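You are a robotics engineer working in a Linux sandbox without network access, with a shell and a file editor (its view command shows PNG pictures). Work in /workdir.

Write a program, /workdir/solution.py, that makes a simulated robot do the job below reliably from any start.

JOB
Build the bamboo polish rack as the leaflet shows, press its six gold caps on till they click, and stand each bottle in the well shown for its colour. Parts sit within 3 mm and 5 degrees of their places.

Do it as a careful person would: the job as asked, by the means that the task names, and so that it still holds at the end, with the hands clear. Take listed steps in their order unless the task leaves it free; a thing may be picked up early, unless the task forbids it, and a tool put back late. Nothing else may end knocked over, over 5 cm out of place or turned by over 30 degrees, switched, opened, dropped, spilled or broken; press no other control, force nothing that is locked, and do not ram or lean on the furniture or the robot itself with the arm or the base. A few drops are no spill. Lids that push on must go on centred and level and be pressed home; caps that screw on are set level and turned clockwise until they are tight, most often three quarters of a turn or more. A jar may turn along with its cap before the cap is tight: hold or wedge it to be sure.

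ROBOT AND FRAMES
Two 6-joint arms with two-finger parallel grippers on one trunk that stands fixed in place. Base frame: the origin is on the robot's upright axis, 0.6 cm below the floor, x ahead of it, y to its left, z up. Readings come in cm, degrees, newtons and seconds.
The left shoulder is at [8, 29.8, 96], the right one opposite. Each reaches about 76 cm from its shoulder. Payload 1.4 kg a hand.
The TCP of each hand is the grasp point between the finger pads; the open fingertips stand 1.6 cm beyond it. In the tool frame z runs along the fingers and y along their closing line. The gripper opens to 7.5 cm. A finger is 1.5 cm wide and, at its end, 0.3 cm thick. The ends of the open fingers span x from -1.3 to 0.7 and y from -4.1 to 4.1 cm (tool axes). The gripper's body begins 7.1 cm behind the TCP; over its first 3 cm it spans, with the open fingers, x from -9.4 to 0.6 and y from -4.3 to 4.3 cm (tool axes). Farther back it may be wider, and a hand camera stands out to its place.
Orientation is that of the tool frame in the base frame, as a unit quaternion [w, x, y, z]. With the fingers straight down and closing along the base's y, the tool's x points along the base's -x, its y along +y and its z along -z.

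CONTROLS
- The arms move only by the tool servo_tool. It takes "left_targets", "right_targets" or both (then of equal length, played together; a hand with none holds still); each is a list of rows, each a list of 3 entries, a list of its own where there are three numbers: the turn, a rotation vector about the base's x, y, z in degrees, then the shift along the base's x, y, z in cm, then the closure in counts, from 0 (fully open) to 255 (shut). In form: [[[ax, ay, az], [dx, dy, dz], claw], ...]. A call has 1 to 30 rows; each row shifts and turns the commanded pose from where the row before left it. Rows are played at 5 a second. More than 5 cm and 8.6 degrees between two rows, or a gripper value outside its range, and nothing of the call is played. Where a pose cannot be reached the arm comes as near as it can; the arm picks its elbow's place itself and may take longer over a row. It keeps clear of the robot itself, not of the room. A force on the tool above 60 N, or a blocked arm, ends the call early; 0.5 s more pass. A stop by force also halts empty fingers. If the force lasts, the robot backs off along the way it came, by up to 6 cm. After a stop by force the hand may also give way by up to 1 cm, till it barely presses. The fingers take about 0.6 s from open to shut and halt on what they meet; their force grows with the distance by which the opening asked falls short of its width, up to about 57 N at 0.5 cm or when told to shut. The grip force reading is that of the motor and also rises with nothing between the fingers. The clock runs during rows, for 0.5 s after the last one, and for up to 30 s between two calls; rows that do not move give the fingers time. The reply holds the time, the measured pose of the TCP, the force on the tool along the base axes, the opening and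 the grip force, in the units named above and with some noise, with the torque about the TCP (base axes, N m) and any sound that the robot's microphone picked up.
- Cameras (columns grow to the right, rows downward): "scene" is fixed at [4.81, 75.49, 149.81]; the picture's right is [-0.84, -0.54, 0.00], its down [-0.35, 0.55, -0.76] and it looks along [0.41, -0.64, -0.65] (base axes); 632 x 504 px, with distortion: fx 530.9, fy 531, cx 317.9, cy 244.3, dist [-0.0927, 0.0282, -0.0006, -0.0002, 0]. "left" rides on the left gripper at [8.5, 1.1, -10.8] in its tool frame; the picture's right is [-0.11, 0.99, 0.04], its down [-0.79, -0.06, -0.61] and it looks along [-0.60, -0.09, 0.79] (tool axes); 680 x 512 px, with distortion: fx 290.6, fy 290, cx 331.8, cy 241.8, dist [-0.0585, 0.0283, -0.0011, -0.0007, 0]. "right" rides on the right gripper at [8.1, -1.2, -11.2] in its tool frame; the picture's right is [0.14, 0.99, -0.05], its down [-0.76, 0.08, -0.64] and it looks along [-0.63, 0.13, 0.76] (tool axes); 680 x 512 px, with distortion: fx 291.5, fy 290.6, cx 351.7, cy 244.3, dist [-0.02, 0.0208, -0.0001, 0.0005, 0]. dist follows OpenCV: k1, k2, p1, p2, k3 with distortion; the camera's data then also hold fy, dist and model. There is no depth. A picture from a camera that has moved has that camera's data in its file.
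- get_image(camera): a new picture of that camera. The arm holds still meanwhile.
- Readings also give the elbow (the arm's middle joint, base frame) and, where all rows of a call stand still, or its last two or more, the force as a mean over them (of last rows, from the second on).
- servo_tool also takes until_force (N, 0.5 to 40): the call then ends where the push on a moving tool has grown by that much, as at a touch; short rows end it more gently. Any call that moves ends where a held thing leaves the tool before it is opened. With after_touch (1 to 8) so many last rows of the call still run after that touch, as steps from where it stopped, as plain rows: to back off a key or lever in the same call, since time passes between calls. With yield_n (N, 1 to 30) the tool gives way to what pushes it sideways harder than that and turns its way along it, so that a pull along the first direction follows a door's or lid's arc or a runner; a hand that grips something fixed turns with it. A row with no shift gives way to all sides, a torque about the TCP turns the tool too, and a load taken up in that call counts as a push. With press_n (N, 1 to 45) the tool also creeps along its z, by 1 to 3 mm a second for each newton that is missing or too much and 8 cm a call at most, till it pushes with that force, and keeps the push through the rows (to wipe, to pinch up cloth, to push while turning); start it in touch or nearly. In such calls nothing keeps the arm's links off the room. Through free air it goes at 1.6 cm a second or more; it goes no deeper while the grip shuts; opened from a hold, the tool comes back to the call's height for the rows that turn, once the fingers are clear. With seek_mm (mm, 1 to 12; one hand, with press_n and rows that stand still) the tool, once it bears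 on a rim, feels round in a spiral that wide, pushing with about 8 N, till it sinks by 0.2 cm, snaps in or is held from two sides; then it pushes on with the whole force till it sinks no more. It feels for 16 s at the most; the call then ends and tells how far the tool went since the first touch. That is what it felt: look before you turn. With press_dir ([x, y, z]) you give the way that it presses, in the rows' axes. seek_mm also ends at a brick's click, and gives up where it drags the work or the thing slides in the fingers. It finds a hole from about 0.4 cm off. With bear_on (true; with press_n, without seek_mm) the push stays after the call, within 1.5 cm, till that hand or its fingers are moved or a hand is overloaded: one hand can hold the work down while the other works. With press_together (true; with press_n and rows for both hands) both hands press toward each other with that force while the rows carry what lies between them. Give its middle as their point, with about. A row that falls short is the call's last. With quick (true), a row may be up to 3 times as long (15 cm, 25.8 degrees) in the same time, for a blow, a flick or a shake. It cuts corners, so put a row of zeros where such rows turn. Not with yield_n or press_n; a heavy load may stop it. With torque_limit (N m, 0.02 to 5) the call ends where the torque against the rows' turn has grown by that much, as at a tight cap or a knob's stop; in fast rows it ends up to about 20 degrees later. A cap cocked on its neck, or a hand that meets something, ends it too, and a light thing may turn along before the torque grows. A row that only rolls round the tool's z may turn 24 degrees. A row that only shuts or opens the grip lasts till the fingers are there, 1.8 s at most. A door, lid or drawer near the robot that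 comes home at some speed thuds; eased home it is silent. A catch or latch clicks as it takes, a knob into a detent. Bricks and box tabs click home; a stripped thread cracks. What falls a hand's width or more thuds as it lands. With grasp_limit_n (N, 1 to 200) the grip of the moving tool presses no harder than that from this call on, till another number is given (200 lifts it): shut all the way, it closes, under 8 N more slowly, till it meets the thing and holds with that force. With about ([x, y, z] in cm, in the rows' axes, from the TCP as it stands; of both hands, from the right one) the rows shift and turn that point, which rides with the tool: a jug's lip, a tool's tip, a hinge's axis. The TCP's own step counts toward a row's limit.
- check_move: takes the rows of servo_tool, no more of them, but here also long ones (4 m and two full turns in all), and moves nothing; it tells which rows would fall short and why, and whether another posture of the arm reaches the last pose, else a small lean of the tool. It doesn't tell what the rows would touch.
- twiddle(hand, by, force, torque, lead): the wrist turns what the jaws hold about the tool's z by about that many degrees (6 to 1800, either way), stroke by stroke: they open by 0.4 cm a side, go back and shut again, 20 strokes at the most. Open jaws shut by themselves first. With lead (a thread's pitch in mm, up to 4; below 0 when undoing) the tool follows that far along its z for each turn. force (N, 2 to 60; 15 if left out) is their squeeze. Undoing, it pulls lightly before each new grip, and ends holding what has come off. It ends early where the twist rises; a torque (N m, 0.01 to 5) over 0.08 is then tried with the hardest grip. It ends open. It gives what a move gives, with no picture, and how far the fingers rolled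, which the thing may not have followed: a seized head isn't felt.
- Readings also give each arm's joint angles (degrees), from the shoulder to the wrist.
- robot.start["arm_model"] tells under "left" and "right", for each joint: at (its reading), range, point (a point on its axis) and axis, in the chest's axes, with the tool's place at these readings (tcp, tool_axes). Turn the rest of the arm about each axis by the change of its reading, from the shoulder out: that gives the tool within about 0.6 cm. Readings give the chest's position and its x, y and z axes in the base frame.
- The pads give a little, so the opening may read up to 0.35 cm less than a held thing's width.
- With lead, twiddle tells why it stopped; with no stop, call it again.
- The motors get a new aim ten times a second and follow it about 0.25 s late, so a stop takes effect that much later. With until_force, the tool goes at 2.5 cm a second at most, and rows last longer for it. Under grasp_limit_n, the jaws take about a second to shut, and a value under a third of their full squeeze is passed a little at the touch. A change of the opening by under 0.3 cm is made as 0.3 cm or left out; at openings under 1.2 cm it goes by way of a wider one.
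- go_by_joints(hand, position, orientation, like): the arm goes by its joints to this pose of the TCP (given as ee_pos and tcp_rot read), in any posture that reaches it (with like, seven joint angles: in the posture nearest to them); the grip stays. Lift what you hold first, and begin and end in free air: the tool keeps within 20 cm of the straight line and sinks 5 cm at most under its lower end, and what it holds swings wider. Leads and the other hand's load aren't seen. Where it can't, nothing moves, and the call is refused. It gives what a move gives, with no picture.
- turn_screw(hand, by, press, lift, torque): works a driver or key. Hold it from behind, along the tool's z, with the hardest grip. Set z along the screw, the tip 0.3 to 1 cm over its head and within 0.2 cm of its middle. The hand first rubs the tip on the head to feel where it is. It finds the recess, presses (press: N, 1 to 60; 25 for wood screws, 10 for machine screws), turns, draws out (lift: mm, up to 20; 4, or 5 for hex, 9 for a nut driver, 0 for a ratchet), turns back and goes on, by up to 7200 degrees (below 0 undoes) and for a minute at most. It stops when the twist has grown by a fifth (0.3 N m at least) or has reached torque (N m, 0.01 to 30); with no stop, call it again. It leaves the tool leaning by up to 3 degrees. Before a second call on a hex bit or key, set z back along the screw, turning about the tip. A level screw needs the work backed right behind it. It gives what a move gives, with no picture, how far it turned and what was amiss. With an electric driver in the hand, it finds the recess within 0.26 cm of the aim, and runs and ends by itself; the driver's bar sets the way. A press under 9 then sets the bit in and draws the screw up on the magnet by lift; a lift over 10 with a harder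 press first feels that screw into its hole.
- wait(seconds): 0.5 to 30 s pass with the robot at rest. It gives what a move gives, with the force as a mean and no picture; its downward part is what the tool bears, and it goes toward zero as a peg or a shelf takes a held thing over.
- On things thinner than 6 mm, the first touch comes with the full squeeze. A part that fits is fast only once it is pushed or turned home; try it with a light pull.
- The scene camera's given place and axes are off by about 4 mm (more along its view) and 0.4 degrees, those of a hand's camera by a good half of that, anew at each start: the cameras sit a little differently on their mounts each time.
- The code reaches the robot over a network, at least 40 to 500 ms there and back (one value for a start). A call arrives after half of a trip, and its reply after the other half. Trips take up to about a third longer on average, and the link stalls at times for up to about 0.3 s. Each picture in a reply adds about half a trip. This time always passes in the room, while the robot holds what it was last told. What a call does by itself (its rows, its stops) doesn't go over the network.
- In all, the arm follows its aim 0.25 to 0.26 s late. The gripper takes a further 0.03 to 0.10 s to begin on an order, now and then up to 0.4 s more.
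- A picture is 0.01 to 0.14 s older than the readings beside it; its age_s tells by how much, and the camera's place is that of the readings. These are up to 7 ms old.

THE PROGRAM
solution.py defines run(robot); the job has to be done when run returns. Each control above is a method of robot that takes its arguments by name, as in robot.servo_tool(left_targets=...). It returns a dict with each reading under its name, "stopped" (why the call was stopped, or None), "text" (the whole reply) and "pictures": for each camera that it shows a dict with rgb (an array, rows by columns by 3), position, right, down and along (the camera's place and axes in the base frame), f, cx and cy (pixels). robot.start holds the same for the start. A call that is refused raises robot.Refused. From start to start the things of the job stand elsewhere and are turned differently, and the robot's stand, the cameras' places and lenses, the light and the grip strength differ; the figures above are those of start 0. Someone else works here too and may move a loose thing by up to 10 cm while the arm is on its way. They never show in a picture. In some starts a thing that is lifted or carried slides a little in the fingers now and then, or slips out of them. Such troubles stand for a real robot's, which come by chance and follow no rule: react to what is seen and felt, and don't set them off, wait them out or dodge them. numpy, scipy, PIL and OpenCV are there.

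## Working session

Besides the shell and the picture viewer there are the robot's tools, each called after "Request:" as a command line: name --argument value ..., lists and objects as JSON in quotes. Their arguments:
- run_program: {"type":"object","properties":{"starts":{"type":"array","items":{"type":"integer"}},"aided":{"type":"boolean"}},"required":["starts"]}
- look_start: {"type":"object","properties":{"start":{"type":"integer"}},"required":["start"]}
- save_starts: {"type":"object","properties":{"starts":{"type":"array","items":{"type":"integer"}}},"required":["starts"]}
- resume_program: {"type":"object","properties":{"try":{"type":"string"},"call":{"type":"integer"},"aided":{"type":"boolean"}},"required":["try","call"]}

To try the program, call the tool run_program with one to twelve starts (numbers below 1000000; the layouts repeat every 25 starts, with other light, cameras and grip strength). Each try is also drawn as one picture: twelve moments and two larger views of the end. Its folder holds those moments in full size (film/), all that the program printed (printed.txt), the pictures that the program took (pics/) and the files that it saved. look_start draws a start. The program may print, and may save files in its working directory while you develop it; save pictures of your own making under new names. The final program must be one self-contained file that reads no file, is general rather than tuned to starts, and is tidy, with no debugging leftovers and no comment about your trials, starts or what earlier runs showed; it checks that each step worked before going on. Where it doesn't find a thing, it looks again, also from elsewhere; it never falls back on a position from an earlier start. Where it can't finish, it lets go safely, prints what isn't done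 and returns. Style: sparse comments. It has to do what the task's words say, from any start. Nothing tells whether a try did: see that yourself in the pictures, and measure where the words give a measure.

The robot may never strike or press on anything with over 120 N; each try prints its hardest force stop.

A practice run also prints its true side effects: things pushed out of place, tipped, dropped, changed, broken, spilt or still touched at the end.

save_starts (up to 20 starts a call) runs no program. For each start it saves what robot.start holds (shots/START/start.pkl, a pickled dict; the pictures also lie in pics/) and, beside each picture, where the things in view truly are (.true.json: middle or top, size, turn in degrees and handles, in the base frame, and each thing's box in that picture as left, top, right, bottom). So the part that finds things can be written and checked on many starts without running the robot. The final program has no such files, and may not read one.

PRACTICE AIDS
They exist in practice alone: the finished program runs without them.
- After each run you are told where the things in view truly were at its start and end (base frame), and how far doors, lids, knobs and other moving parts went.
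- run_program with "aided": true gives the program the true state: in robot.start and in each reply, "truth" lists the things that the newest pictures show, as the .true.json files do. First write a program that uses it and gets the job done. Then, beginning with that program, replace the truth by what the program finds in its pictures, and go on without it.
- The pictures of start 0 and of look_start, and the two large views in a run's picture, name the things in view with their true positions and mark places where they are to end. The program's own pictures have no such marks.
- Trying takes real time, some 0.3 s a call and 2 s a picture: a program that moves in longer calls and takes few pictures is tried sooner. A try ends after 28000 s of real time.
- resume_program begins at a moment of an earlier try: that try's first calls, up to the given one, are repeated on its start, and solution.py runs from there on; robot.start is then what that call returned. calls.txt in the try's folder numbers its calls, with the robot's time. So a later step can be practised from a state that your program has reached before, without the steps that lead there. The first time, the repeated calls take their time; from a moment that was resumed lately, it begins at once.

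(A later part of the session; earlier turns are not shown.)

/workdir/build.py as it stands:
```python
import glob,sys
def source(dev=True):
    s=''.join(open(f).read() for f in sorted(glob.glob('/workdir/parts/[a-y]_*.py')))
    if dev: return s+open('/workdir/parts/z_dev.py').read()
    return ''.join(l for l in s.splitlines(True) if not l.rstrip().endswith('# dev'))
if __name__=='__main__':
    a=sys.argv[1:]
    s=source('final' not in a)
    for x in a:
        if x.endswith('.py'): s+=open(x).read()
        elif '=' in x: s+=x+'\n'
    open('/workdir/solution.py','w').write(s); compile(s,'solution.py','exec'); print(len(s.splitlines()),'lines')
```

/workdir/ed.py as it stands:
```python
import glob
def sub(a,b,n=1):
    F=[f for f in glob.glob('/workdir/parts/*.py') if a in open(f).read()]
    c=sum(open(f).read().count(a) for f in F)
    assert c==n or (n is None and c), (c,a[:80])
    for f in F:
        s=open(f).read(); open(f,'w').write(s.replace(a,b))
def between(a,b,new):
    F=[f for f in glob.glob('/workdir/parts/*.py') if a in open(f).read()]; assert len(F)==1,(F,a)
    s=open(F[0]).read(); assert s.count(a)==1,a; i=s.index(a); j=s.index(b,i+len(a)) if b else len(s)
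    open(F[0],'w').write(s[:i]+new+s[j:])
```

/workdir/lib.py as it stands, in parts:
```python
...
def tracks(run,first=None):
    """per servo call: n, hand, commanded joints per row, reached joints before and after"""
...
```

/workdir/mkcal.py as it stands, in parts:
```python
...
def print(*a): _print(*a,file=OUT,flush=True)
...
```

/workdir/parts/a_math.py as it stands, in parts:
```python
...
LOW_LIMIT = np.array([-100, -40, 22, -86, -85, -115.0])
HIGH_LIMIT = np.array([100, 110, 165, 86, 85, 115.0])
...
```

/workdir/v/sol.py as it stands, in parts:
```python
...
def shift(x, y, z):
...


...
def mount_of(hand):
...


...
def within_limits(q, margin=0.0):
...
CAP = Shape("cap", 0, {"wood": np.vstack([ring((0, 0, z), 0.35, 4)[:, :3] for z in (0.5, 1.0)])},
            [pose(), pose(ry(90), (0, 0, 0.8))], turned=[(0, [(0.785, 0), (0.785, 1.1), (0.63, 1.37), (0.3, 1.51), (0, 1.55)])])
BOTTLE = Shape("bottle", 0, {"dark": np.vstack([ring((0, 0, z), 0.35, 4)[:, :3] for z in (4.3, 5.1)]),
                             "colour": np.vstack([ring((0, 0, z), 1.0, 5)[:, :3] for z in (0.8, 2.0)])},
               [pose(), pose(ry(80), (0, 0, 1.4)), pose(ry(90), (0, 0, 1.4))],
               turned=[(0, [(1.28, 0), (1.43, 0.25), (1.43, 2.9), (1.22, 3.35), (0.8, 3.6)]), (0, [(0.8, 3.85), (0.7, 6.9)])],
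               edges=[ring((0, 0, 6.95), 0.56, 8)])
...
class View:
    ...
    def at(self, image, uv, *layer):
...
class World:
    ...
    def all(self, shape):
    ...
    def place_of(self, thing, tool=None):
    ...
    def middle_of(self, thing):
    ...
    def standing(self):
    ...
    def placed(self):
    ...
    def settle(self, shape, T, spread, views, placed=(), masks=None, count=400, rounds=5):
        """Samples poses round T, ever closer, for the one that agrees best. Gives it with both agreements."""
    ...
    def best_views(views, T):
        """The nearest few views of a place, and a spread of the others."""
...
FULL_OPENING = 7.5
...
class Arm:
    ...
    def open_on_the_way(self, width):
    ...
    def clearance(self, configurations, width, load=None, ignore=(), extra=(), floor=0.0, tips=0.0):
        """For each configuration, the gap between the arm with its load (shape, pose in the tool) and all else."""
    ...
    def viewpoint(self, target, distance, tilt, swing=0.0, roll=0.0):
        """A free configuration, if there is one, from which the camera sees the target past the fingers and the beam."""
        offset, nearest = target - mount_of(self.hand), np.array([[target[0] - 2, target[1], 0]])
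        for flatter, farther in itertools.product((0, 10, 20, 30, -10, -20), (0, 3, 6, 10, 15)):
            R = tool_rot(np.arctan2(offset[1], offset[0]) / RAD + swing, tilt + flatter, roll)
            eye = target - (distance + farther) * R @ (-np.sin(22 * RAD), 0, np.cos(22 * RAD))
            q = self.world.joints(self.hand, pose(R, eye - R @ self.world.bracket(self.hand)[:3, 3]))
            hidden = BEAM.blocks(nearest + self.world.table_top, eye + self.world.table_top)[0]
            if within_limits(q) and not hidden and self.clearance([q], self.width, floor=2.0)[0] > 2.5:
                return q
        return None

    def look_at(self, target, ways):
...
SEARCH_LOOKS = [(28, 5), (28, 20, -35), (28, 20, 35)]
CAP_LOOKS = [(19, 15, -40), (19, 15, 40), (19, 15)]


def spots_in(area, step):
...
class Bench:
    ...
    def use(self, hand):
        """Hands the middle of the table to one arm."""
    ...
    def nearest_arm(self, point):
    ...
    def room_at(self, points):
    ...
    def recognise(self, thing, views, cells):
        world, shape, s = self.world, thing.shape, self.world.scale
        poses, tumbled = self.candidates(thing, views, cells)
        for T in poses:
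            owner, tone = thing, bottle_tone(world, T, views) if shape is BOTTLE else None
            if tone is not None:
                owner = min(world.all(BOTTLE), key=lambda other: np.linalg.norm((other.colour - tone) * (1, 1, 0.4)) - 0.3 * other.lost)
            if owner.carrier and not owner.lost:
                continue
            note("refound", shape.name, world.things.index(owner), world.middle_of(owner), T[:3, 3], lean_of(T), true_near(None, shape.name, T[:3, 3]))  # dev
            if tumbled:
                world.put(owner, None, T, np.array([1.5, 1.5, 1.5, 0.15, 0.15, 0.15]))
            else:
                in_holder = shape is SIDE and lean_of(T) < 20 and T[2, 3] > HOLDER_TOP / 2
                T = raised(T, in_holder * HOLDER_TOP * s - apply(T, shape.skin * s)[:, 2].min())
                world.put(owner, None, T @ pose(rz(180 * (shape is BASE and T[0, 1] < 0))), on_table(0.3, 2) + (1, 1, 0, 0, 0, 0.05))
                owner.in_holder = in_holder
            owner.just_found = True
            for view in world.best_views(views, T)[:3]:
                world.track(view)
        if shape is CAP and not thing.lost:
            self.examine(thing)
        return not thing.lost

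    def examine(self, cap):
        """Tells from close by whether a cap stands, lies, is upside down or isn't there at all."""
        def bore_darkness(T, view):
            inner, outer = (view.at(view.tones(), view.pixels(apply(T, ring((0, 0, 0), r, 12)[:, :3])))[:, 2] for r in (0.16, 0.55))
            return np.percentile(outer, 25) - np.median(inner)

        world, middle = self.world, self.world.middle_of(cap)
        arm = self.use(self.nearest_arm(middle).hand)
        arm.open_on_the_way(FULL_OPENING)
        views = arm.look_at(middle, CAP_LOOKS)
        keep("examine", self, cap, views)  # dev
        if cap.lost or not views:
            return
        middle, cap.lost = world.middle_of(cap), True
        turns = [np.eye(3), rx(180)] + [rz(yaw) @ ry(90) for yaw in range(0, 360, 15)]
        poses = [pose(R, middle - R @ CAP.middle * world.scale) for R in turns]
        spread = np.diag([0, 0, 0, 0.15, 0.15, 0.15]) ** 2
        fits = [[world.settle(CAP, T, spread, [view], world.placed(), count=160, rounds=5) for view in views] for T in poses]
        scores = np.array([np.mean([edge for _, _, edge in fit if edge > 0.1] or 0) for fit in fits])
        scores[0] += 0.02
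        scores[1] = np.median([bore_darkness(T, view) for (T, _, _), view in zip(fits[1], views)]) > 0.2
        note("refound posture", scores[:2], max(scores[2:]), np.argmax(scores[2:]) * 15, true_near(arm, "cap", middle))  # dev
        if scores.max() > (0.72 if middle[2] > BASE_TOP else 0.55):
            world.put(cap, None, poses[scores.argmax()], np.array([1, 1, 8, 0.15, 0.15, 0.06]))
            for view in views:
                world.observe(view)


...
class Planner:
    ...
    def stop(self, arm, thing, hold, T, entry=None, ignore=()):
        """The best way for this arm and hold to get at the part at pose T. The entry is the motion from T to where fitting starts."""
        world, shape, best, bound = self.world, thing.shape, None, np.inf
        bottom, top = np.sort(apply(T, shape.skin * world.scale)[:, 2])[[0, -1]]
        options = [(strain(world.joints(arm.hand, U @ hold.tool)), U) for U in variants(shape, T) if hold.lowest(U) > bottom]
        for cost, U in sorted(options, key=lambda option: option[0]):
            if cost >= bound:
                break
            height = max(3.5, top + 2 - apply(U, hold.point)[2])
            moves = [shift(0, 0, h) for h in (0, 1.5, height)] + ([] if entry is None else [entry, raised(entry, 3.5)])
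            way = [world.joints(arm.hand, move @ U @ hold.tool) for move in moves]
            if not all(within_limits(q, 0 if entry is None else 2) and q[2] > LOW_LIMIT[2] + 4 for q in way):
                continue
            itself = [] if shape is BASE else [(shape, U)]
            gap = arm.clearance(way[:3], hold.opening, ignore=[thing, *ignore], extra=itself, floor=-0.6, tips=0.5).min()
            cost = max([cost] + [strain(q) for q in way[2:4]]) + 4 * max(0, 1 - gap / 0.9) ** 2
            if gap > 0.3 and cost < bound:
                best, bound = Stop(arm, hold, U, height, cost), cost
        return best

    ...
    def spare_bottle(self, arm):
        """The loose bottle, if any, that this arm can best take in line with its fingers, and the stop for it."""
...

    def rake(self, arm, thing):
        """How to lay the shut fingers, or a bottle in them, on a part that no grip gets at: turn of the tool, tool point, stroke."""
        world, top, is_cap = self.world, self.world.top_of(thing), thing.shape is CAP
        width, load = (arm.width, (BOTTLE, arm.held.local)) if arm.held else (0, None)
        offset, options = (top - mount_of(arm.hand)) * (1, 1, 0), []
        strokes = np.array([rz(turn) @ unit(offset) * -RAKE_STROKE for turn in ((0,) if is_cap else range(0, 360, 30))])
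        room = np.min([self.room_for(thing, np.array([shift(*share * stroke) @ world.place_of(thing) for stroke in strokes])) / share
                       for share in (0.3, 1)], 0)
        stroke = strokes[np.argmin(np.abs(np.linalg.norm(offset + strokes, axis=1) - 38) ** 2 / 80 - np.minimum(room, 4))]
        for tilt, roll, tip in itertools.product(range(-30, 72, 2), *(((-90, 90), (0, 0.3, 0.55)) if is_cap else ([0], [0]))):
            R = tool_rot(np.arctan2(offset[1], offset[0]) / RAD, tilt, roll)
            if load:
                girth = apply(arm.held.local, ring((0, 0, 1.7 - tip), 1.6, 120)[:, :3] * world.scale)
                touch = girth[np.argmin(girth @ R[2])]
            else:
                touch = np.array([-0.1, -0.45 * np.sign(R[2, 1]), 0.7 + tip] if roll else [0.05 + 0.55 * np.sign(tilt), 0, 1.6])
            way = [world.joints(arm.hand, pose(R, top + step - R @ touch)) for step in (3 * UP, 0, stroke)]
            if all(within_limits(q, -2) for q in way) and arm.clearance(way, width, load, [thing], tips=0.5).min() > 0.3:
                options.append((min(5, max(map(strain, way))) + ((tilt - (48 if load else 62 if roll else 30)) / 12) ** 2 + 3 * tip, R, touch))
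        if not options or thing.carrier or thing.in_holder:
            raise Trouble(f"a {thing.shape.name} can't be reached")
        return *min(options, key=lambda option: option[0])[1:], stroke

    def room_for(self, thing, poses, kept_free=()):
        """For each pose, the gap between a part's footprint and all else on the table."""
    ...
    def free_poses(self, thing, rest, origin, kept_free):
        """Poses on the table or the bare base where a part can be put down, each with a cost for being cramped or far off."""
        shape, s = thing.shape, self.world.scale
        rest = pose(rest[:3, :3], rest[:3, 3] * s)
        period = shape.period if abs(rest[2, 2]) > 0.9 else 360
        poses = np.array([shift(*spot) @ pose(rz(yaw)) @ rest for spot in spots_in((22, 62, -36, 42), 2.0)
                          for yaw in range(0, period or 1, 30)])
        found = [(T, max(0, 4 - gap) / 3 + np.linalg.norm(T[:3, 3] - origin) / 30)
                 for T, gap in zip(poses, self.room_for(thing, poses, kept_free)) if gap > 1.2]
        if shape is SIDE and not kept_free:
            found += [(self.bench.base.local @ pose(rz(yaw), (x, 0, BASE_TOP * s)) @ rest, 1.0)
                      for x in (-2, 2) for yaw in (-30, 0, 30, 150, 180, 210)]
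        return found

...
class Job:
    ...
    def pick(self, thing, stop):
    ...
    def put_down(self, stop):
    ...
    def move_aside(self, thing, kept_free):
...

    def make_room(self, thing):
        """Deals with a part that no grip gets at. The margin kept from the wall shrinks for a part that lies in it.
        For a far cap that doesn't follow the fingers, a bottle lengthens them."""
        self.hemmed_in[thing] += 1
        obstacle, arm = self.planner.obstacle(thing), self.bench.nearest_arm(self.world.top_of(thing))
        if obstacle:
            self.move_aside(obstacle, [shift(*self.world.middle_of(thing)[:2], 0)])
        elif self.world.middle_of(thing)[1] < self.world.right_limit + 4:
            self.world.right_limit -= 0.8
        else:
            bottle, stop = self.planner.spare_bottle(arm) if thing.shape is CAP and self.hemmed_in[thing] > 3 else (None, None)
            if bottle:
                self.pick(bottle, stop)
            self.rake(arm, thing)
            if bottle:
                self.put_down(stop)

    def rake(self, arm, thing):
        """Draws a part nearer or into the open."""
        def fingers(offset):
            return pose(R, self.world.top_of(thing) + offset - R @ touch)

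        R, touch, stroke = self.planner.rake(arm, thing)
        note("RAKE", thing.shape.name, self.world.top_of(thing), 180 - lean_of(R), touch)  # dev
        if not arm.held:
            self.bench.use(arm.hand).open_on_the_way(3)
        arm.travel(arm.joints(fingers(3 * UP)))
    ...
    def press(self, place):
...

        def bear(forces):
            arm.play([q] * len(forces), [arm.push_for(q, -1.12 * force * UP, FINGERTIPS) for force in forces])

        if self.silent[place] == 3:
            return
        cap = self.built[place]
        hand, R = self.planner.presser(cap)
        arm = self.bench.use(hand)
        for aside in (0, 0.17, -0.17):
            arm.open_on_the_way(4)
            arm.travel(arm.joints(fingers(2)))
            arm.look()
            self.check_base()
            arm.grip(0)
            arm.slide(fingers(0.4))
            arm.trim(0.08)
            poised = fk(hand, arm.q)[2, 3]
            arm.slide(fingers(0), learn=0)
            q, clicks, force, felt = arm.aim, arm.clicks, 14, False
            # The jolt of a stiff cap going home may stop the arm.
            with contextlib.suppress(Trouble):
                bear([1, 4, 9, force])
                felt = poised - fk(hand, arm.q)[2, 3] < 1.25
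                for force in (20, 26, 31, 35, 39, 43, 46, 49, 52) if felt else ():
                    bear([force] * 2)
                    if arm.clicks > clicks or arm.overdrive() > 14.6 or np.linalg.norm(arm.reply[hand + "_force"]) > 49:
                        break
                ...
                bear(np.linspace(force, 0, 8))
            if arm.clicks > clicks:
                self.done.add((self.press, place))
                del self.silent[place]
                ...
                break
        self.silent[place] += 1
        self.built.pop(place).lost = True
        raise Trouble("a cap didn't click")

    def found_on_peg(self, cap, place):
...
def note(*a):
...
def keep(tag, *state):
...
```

```bash
cd /workdir && cat > t77.py <<'E'
from lib import *
print(LOW_LIMIT,HIGH_LIMIT)
for n,h,Q,a,b in tracks('runs/065_start238'):
    if n in (440,442,443,458,460,461,462,463): print(n,h,'from',a,'to',b); print(Q[:8].round(0) if n in (442,460,462) else Q[-1].round(0))
E
python3 t77.py; grep -c "fell short" runs/05[1-9]*/out.txt | grep -v ":0"; sed -n 135,200p parts/a_math.py
```

```text
[-100.  -40.   22.  -86.  -85. -115.] [100. 110. 165.  86.  85. 115.]
440 right from [-0.45 53.32 36.   67.25 -0.89  0.09] to [16.31 59.7  19.97 82.02 22.09 48.  ]
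[17. 57. 24. 80. 22. 48.]
442 right from [16.31 59.7  19.97 82.02 22.09 48.  ] to [ 7.6  65.67 20.42 66.48 10.36 23.13]
[[17. 57. 24. 80. 22. 48.]
 [14. 60. 21. 77. 19. 42.]
 [10. 63. 22. 71. 14. 31.]
 [ 7. 65. 23. 64.  9. 20.]
 [ 3. 67. 24. 57.  4. 10.]
 [ 1. 68. 25. 53.  0.  3.]
 [-0. 69. 25. 51. -1. -0.]
 [-0. 69. 25. 51. -1. -0.]]
443 right from [ 7.6  65.67 20.42 66.48 10.36 23.13] to [ 7.6  66.03 20.02 66.76 10.33 23.28]
[-0. 69. 25. 51. -1. -0.]
458 right from [-0.17 59.73 31.61 66.73 -0.62  2.99] to [16.59 59.02 22.52 83.89 21.49 51.76]
[15. 56. 28. 80. 20. 46.]
460 right from [16.59 59.02 22.52 83.89 21.49 51.76] to None
[[15. 56. 28. 80. 20. 46.]
 [14. 62. 20. 83. 21. 49.]
 [13. 66. 20. 76. 24. 47.]
 [12. 70. 21. 68. 26. 44.]
 [10. 73. 21. 61. 29. 42.]
 [ 9. 76. 21. 55. 30. 41.]
 [ 9. 77. 21. 53. 31. 40.]
 [ 9. 77. 21. 53. 31. 40.]]
461 right from None to [15.61 66.14 14.71 84.82 22.79 53.6 ]
[ 9. 77. 21. 53. 31. 40.]
462 right from [15.61 66.14 14.71 84.82 22.79 53.6 ] to [16.88 61.5  19.   87.59 19.89 55.65]
[[ 9. 77. 21. 53. 31. 40.]
 [10. 71. 27. 57. 29. 43.]
 [12. 67. 28. 63. 26. 45.]
 [13. 65. 26. 70. 24. 48.]
 [15. 67. 16. 80. 21. 50.]
 [12. 68. 19. 71. 17. 42.]
 [10. 70. 22. 62. 14. 35.]
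 [ 7. 71. 26. 53. 10. 27.]]
463 right from [16.88 61.5  19.   87.59 19.89 55.65] to [16.87 61.74 18.5  87.84 19.89 55.64]
[-2. 77. 37. 17. -3. -2.]

SIGN = {"left": 1.0, "right": -1.0}
UPPER_ARM, FOREARM, WRIST, HAND, HAND_OFFSET, ELBOW_BEND = 26.4, 25.23, 7.39, 16.66, 4.42, 13.76
LOW_LIMIT = np.array([-100, -40, 22, -86, -85, -115.0])
HIGH_LIMIT = np.array([100, 110, 165, 86, 85, 115.0])
BODY_BALLS = np.array([(x, side * y, z, radius) for side in (-1, 1) for x, y, z, radius in [
    (0.2, 3.8, 0.5, 1.8), (-0.4, 4.9, -5, 2.3), (-6, 1.1, -7.4, 6.2), (8.9, 1.2, -11.8, 1.9), (-4.4, 1, -18, 5)]])
WRIST_MOTOR, WRIST_MOTOR_RADIUS = (-7.3, 0, WRIST), 4.5


def mount_of(hand):
    return np.array([6.0, 30.0 * SIGN[hand], 96.0])


def links(hand, q):
    """Frames of upper arm, forearm, wrist, hand and tool; q is azimuth, shoulder, elbow, pitch, yaw, roll."""
    upper = pose(rz(q[0]), mount_of(hand)) @ pose(ry(q[1]), (2.0, 0, 0))
    fore = upper @ pose(ry(q[2] - ELBOW_BEND), (0, 0, UPPER_ARM))
    wrist = fore @ pose(ry(q[3] + ELBOW_BEND), (0, 0, FOREARM))
    palm = wrist @ pose(rx(q[4]) @ rz(q[5]), (0, 0, WRIST))
    return upper, fore, wrist, palm, palm @ shift(HAND_OFFSET, 0, HAND)


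def fk(hand, q):
    return links(hand, q)[-1]


def jacobian(hand, q):
    """The twist about the arm's mount that a degree of each joint gives the tool."""
    upper, fore, wrist, palm, _ = np.array(links(hand, q))[:, :3]
    axes = np.array([UP, upper[:, 1], fore[:, 1], wrist[:, 1], wrist[:, 0], palm[:, 2]])
    points = np.array([mount_of(hand), upper[:, 3], fore[:, 3], wrist[:, 3], palm[:, 3], palm[:, 3]]) - mount_of(hand)
    return np.hstack([axes, np.cross(points, axes) * RAD]).T


def ik(hand, T, measured=False):
    w = apply(T, (-HAND_OFFSET, 0, -HAND)) - mount_of(hand)
    azimuth = np.arctan2(w[1], w[0]) / RAD
    M = rz(-azimuth) @ T[:3, :3]
    pitch = np.arctan2(M[0, 2], M[2, 2]) % (2 * np.pi)
    r, z = np.hypot(w[0], w[1]) - 2.0 - WRIST * np.sin(pitch), w[2] - WRIST * np.cos(pitch)
    cosine = (r * r + z * z - UPPER_ARM ** 2 - FOREARM ** 2) / (2 * UPPER_ARM * FOREARM)
    if abs(cosine) >= 1 and not measured:
        return None
    bend = np.arccos(np.clip(cosine, -1, 0.9999))
    shoulder = (np.arctan2(r, z) - np.arctan2(FOREARM * np.sin(bend), UPPER_ARM + FOREARM * cosine)) / RAD
    elbow = bend / RAD + ELBOW_BEND
    return np.array([azimuth, shoulder, elbow, pitch / RAD - shoulder - elbow,
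                     np.arcsin(np.clip(-M[1, 2], -1, 1)) / RAD, np.arctan2(M[1, 0], M[1, 1]) / RAD])


def within_limits(q, margin=0.0):
    return q is not None and np.minimum(q - LOW_LIMIT, HIGH_LIMIT - q).min() > margin


def body_gap(q):
    """Room between the hand and the robot's trunk, its own arm and the parked one, less the controller's margins."""
    upper, fore, wrist, _, tool = links("left", q)
    points, mount = np.vstack([apply(tool, BODY_BALLS[:, :3]), apply(wrist, WRIST_MOTOR)]), mount_of("left")
    x, y, z = (points - mount).T
    trunk = np.linalg.norm(np.maximum([x - 9.8, np.abs(z + 13.9) - 3.1], 0), axis=0)
    parked = np.linalg.norm(np.maximum([x - 30, 58.5 - np.abs(y), -1 - z], 0), axis=0)
    column = distance_to_line(points, mount - 12 * UP, mount + 0.6 * UP) - 5.6
    own = distance_to_line(points, upper[:3, 3], fore[:3, 3]) - 3
    return (np.min([trunk, parked, column, own], 0) - np.r_[BODY_BALLS[:, 3], WRIST_MOTOR_RADIUS]).min()
```

```bash
cd /workdir && cat > e1.py <<'E'
from ed import *
sub('''def body_gap(q):''','''def elbow_bent(q):
    """Whether the arm stays clear of the full stretch, where its controller gets stuck."""
    return q[2] > LOW_LIMIT[2] + 4


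def body_gap(q):''')
sub('''0 if entry is None else 2) and q[2] > LOW_LIMIT[2] + 4 for q''','''0 if entry is None else 2) and elbow_bent(q) for q''')
sub('''            if within_limits(q) and not hidden and self''','''            if within_limits(q) and elbow_bent(q - 4) and not hidden and self''')
sub('''            if all(within_limits(q, -2) for q in way) and arm.clearance(way, width, load, [thing], tips=0.5).min() > 0.3:
''','''            in_reach = all(within_limits(q, -2) and elbow_bent(q) for q in way)
            if in_reach and arm.clearance(way, width, load, [thing], tips=0.5).min() > 0.3:
''')
between('''    def make_room(self, thing):''','''    def rake(self, arm, thing):
        """Draws''','''    def make_room(self, thing):
        """Deals with a part that no grip gets at. The margin kept from the wall shrinks for a part that lies in it."""
        self.hemmed_in[thing] += 1
        world, obstacle = self.world, self.planner.obstacle(thing)
        x, y, _ = middle = world.middle_of(thing)
        arm = self.bench.nearest_arm(middle)
        table_goes_on = self.bench.room_at(np.array([[x, world.right_limit, 0]]))[0] > 0.8
        if obstacle:
            self.move_aside(obstacle, [shift(x, y, 0)])
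        elif y < world.right_limit + (9 if table_goes_on else 4):
            world.right_limit -= 0.8
        elif thing.shape is CAP and np.linalg.norm((middle - mount_of(arm.hand))[:2]) > (62 if self.hemmed_in[thing] > 3 else 74.7):
            self.rake_with_bottle(arm, thing)
        else:
            self.rake(arm, thing)

    def rake_with_bottle(self, arm, cap):
        """Lengthens the fingers by a bottle, to get behind a far cap."""
        bottle, stop = self.planner.spare_bottle(arm)
        if bottle:
            self.pick(bottle, stop)
        self.rake(arm, cap)
        if bottle:
            self.put_down(stop)

''')
sub('''        arm = self.bench.use(hand)
        for aside in (0, 0.17, -0.17):''','''        arm = self.bench.use(hand)
        clicks = arm.clicks
        for aside in (0, 0.17, -0.17):''')
sub('''            q, clicks, force, felt = arm.aim, arm.clicks, 14, False''','''            q, force, felt = arm.aim, 14, False''')
sub('''        self.silent[place] += 1
        self.built.pop(place).lost = True
''','''        self.silent[place] += 1
        if not (felt and self.bench.sees_in_place(cap, arm)):
            self.built.pop(place).lost = True
''')
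sub('''            self.examine(thing)
        return not thing.lost

    def examine(self, cap):''','''            self.examine(thing, views)
        return not thing.lost

    def sees_in_place(self, cap, arm):
        """Whether looks from three sides show a cap, and not just its peg, where it is taken to be."""
        world = self.world
        arm.open_on_the_way(FULL_OPENING)
        views = arm.look_at(world.middle_of(cap), SEARCH_LOOKS)
        if not views:
            return False
        others = [(thing.shape, world.place_of(thing)) for thing in world.standing() if thing is not cap]
        _, paint, edge = world.settle(CAP, world.place_of(cap), CAP_SPREAD, views, others, count=240)
        note("  in place?", 0.5 * paint + edge)  # dev
        return 0.5 * paint + edge > 0.97

    def examine(self, cap, earlier):''')
sub('''        views = arm.look_at(middle, CAP_LOOKS)
        keep("examine", self, cap, views)  # dev
        if cap.lost or not views:
            return
''','''        fresh = arm.look_at(middle, CAP_LOOKS)
        views = (fresh + world.best_views(earlier, cap.local))[:3]
        keep("examine", self, cap, views)  # dev
        if cap.lost or not fresh:
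            return
''')
sub('''        spread = np.diag([0, 0, 0, 0.15, 0.15, 0.15]) ** 2
        fits = [[world.settle(CAP, T, spread, [view], world.placed(), count=160, rounds=5)''','''        fits = [[world.settle(CAP, T, CAP_SPREAD, [view], world.placed(), count=160)''')
sub('''        scores[0] += 0.02
''','''        scores[0] += 0.025
''')
sub('''0.15, 0.15, 0.06]))
            for view in views:''','''0.15, 0.15, 0.06]))
            for view in fresh:''')
sub('''CAP_LOOKS = [(19, 15, -40), (19, 15, 40), (19, 15)]
''','''CAP_LOOKS = [(19, 15, -40), (19, 15, 40), (19, 15)]
CAP_SPREAD = np.diag([0, 0, 0, 0.15, 0.15, 0.15]) ** 2
''')
sub('''each with a cost for being cramped or far off."""''','''with a cost for being cramped, hidden or far off."""''')
sub('''        found = [(T, max(0, 4 - gap) / 3 + np.linalg.norm(T[:3, 3] - origin) / 30)
                 for T, gap in zip(poses, self.room_for(thing, poses, kept_free)) if gap > 1.2]
''','''        ahead, beside, _ = (poses - self.bench.base.local)[:, :3, 3].T
        gaps, behind_rack = self.room_for(thing, poses, kept_free), (ahead > 5) & (np.abs(beside) < 13)
        costs = np.maximum(0, 4 - gaps) / 3 + np.linalg.norm(poses[:, :3, 3] - origin, axis=1) / 30 + 3 * behind_rack * (not shape.period)
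        found = [(T, cost) for T, cost, gap in zip(poses, costs, gaps) if gap > 1.2]
''')
E
python3 e1.py && python3 build.py final && python3 lint.py; cat x_deaf.py; cat x_job.py
```

```text
2510 lines
attrs never read []
1891 143 options.append((min(5, max(map(strain, way))) + ((tilt - (48 if load e
2510
class Dropper:
    def __init__(s, robot): s.robot, s.start, s.Refused, s.deaf = robot, robot.start, robot.Refused, 1
    def __getattr__(s, name):
        def call(**kw):
            r = getattr(s.robot, name)(**kw)
            if s.deaf and 'snap' in r['text']: s.deaf = 0; r = dict(r, text=r['text'].replace('snap', 'hidden'))
            return r
        return call
STATE = None; STOP = None
def run(robot):
    DEV['stop'] = STOP
    dropper = robot = Dropper(robot) if 'Dropper' in globals() else robot
    try:
        if STATE:
            robot = Recorder(robot, int(os.path.basename(STATE).split('_')[0])); job = load('/workdir/runs/' + STATE, robot)[0]
        else:
            robot = Recorder(robot); job = Job(robot)
        DEV['job'] = job
        if 'Dropper' in globals(): dropper.cmd = {h: a.command for h, a in job.bench.arms.items()}
        job.build()
    except Trouble: note(traceback.format_exc()); print('GAVE UP'); job.let_go()
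    except Exception: note(traceback.format_exc()); print('CRASH')
    print('pending', len(job.pending()), 'silent', len(job.silent))
    keep('end', job)
    note('time', time.time() - DEV['t0'], time.process_time())
```

```bash
cd /workdir && cat > e1.py <<'E'
from ed import *
sub('''((tilt - (48 if load else 62 if roll else 30)) / 12) ** 2''','''((tilt - best_tilt) / 12) ** 2''')
sub('''        width, load = (arm.width, (BOTTLE, arm.held.local)) if arm.held else (0, None)
''','''        width, load = (arm.width, (BOTTLE, arm.held.local)) if arm.held else (0, None)
        best_tilt = 48 if load else 60 if is_cap else 30
''')
E
python3 e1.py && cat build.py | head -30 && python3 build.py x_deaf.py x_job.py 'STATE="065_start228/state/300_step.pkl"' STOP=10
```

```text
import glob,sys
def source(dev=True):
    s=''.join(open(f).read() for f in sorted(glob.glob('/workdir/parts/[a-y]_*.py')))
    if dev: return s+open('/workdir/parts/z_dev.py').read()
    return ''.join(l for l in s.splitlines(True) if not l.rstrip().endswith('# dev'))
if __name__=='__main__':
    a=sys.argv[1:]
    s=source('final' not in a)
    for x in a:
        if x.endswith('.py'): s+=open(x).read()
        elif '=' in x: s+=x+'\n'
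    open('/workdir/solution.py','w').write(s); compile(s,'solution.py','exec'); print(len(s.splitlines()),'lines')
2656 lines
```

Request:
resume_program --try "065_start228" --call 300

```text
start 228: the program ran to its end; ended at 722 s after 213 calls; force stops 0; side effects: none; picture: runs/066_start228/film.png
truly, at the start (base frame, cm): rack base middle [49.2, 2.7, 75.9], turned -91.0 degrees; stepped side middle [54.9, 29.1, 80.2], turned -176.0 degrees; stepped side middle [59.7, 30.7, 80.2], turned 5.0 degrees; bamboo shelf middle [39.4, -29.7, 75.6], turned -84.0 degrees; gel polish bottle middle [39.3, 42.6, 78.4], turned -72.0 degrees; gel polish bottle middle [26.2, 37.3, 78.4], turned 141.0 degrees; gel polish bottle middle [32.4, 22.6, 78.4], turned 63.0 degrees; bamboo shelf middle [45.8, -24.8, 75.6], turned -76.0 degrees; gel polish bottle middle [39.5, 37.7, 78.4], turned -15.0 degrees; gel polish bottle middle [33.0, 9.6, 78.4], turned -87.0 degrees; gel polish bottle middle [37.9, 32.4, 78.4], turned -76.0 degrees; bamboo shelf middle [55.2, -25.0, 75.6], turned -73.0 degrees; gel polish bottle middle [50.9, 41.8, 78.4], turned -125.0 degrees; gel polish bottle middle [37.2, 11.8, 78.4], turned -110.0 degrees; gel polish bottle middle [41.3, 20.0, 78.4], turned 111.0 degrees; locking cap middle [65.4, -38.6, 75.8], turned 39.0 degrees
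truly, at the end (base frame, cm): rack base middle [40.0, 3.2, 75.9], turned -91.0 degrees; stepped side middle [40.0, -5.7, 80.4], turned -91.0 degrees; stepped side middle [40.1, 12.0, 80.4], turned -90.0 degrees; bamboo shelf middle [35.3, 3.2, 78.9], turned 89.0 degrees; gel polish bottle middle [39.3, 42.6, 78.4], turned -72.0 degrees; gel polish bottle middle [26.2, 37.3, 78.4], turned 141.0 degrees; gel polish bottle middle [32.4, 22.6, 78.4], turned 63.0 degrees; bamboo shelf middle [40.1, 3.1, 81.4], turned 89.0 degrees; gel polish bottle middle [39.5, 37.7, 78.4], turned -15.0 degrees; gel polish bottle middle [38.1, 26.1, 78.4], turned -59.0 degrees; gel polish bottle middle [37.9, 32.4, 78.4], turned -76.0 degrees; bamboo shelf middle [44.7, 3.1, 83.8], turned 89.0 degrees; gel polish bottle middle [50.9, 41.8, 78.4], turned -125.0 degrees; gel polish bottle middle [48.1, 21.9, 78.4], turned -96.0 degrees; gel polish bottle middle [41.3, 20.0, 78.4], turned 111.0 degrees; locking cap middle [40.1, 12.0, 82.7], turned 68.0 degrees
Trying again: a cap didn't click.
Trying again: a cap didn't click.
Trying again: a cap didn't click.
pending 14 silent 1
```

```bash
cd /workdir && grep -E "in place|press|TROUBLE|CARRY" runs/066_start228/out.txt | cut -c1-120; python3 build.py x_job.py 'STATE="065_start203/state/241_step.pkl"' STOP=7
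```

```text
[318]   press right 0 52 [-1.6, -0.6, 50.3] 14.12 False
[336]   press right 0.17 49 [1.9, 0.7, 49.9] 13.59 False
[352]   press right -0.17 49 [0.3, 1.6, 49.5] 13.65 False
[360]   in place? 1.14
[360] TROUBLE a cap didn't click
[377]   press right 0 52 [0.0, 0.8, 52.7] 14.65 False
[394]   press right 0.17 49 [0.0, 0.8, 50.1] 13.49 False
[414]   press right -0.17 52 [0.7, 1.8, 50.5] 14.05 False
[422]   in place? 1.21
[422] TROUBLE a cap didn't click
[438]   press right 0 52 [0.4, 1.2, 51.7] 14.77 False
[456]   press right 0.17 52 [-0.8, 0.1, 51.6] 14.41 False
[475]   press right -0.17 52 [-1.7, -0.6, 51.7] 14.57 False
[483]   in place? 1.19
[483] TROUBLE a cap didn't click
[483] CARRY cap 15 [0, -1] right tilt 47 [0.   0.   1.15] 0.02 0.01 False
[497] CARRY cap 15 [0, -1] right tilt 12 [0.   0.   1.01] 0.03 1.68 True
2648 lines
```

Request:
resume_program --try "065_start203" --call 241

```text
start 203: the program ran to its end; ended at 507 s after 36 calls; force stops 0; side effects: none; picture: runs/067_start203/film.png
truly, at the start (base frame, cm): rack base middle [49.2, 2.7, 75.9], turned -91.0 degrees; stepped side middle [54.9, 29.1, 80.2], turned -176.0 degrees; stepped side middle [59.7, 30.7, 80.2], turned 5.0 degrees; bamboo shelf middle [39.4, -29.7, 75.6], turned -84.0 degrees; gel polish bottle middle [39.3, 42.6, 78.4], turned -72.0 degrees; gel polish bottle middle [26.2, 37.3, 78.4], turned 141.0 degrees; gel polish bottle middle [32.4, 22.6, 78.4], turned 63.0 degrees; bamboo shelf middle [45.8, -24.8, 75.6], turned -76.0 degrees; gel polish bottle middle [39.5, 37.7, 78.4], turned -15.0 degrees; gel polish bottle middle [33.0, 9.6, 78.4], turned -87.0 degrees; gel polish bottle middle [37.9, 32.4, 78.4], turned -76.0 degrees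; bamboo shelf middle [55.2, -25.0, 75.6], turned -73.0 degrees; gel polish bottle middle [50.9, 41.8, 78.4], turned -125.0 degrees; gel polish bottle middle [37.2, 11.8, 78.4], turned -110.0 degrees; gel polish bottle middle [41.3, 20.0, 78.4], turned 111.0 degrees; locking cap middle [65.4, -38.6, 75.8], turned 39.0 degrees
truly, at the end (base frame, cm): rack base middle [40.7, 3.0, 75.9], turned -91.0 degrees; stepped side middle [40.6, -5.8, 80.4], turned -91.0 degrees; stepped side middle [40.8, 11.9, 80.4], turned -91.0 degrees; bamboo shelf middle [36.0, 3.1, 78.9], turned 89.0 degrees; gel polish bottle middle [39.3, 42.6, 78.4], turned -72.0 degrees; gel polish bottle middle [26.2, 37.3, 78.4], turned 141.0 degrees; gel polish bottle middle [32.4, 22.6, 78.4], turned 63.0 degrees; bamboo shelf middle [40.7, 3.1, 81.4], turned 89.0 degrees; gel polish bottle middle [39.5, 37.7, 78.4], turned -15.0 degrees; gel polish bottle middle [38.1, 25.9, 78.4], turned -59.0 degrees; gel polish bottle middle [37.9, 32.4, 78.4], turned -76.0 degrees; bamboo shelf middle [45.4, 3.0, 83.8], turned 90.0 degrees; gel polish bottle middle [50.9, 41.8, 78.4], turned -125.0 degrees; gel polish bottle middle [48.1, 21.9, 78.4], turned -96.0 degrees; gel polish bottle middle [41.3, 20.0, 78.4], turned 111.0 degrees; locking cap middle [65.4, -38.6, 75.8], turned 39.0 degrees
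pending 20 silent 0
```

```bash
cd /workdir && grep -E "refound|TROUBLE|CARRY|seated" runs/067_start203/out.txt | cut -c1-120; python3 build.py x_job.py; rm -rf runs/04[0-9]_*/pics runs/04[0-9]_*/ov; cp -r parts v/parts_bak11
```

```text
[245] refound scores [np.float64(1.3645552560646899)]
[245] refound cap 19 [ 56.96 -40.53   0.74] [ 50.41 -46.62  -0.04] 0.29 []
[247] refound posture [0.9 0. ] 0.84 120 []
[247] CARRY cap 19 [2, 1] right tilt 47 [0.   0.   1.15] 1.27 0.01 False
[259] CARRY cap 19 [2, 1] right tilt 12 [0.   0.   1.01] 0.03 0.34 True
[277]   seated [ 0.27 -0.23 -0.21 -0.08  0.22  0.04] 0.77
2646 lines
```

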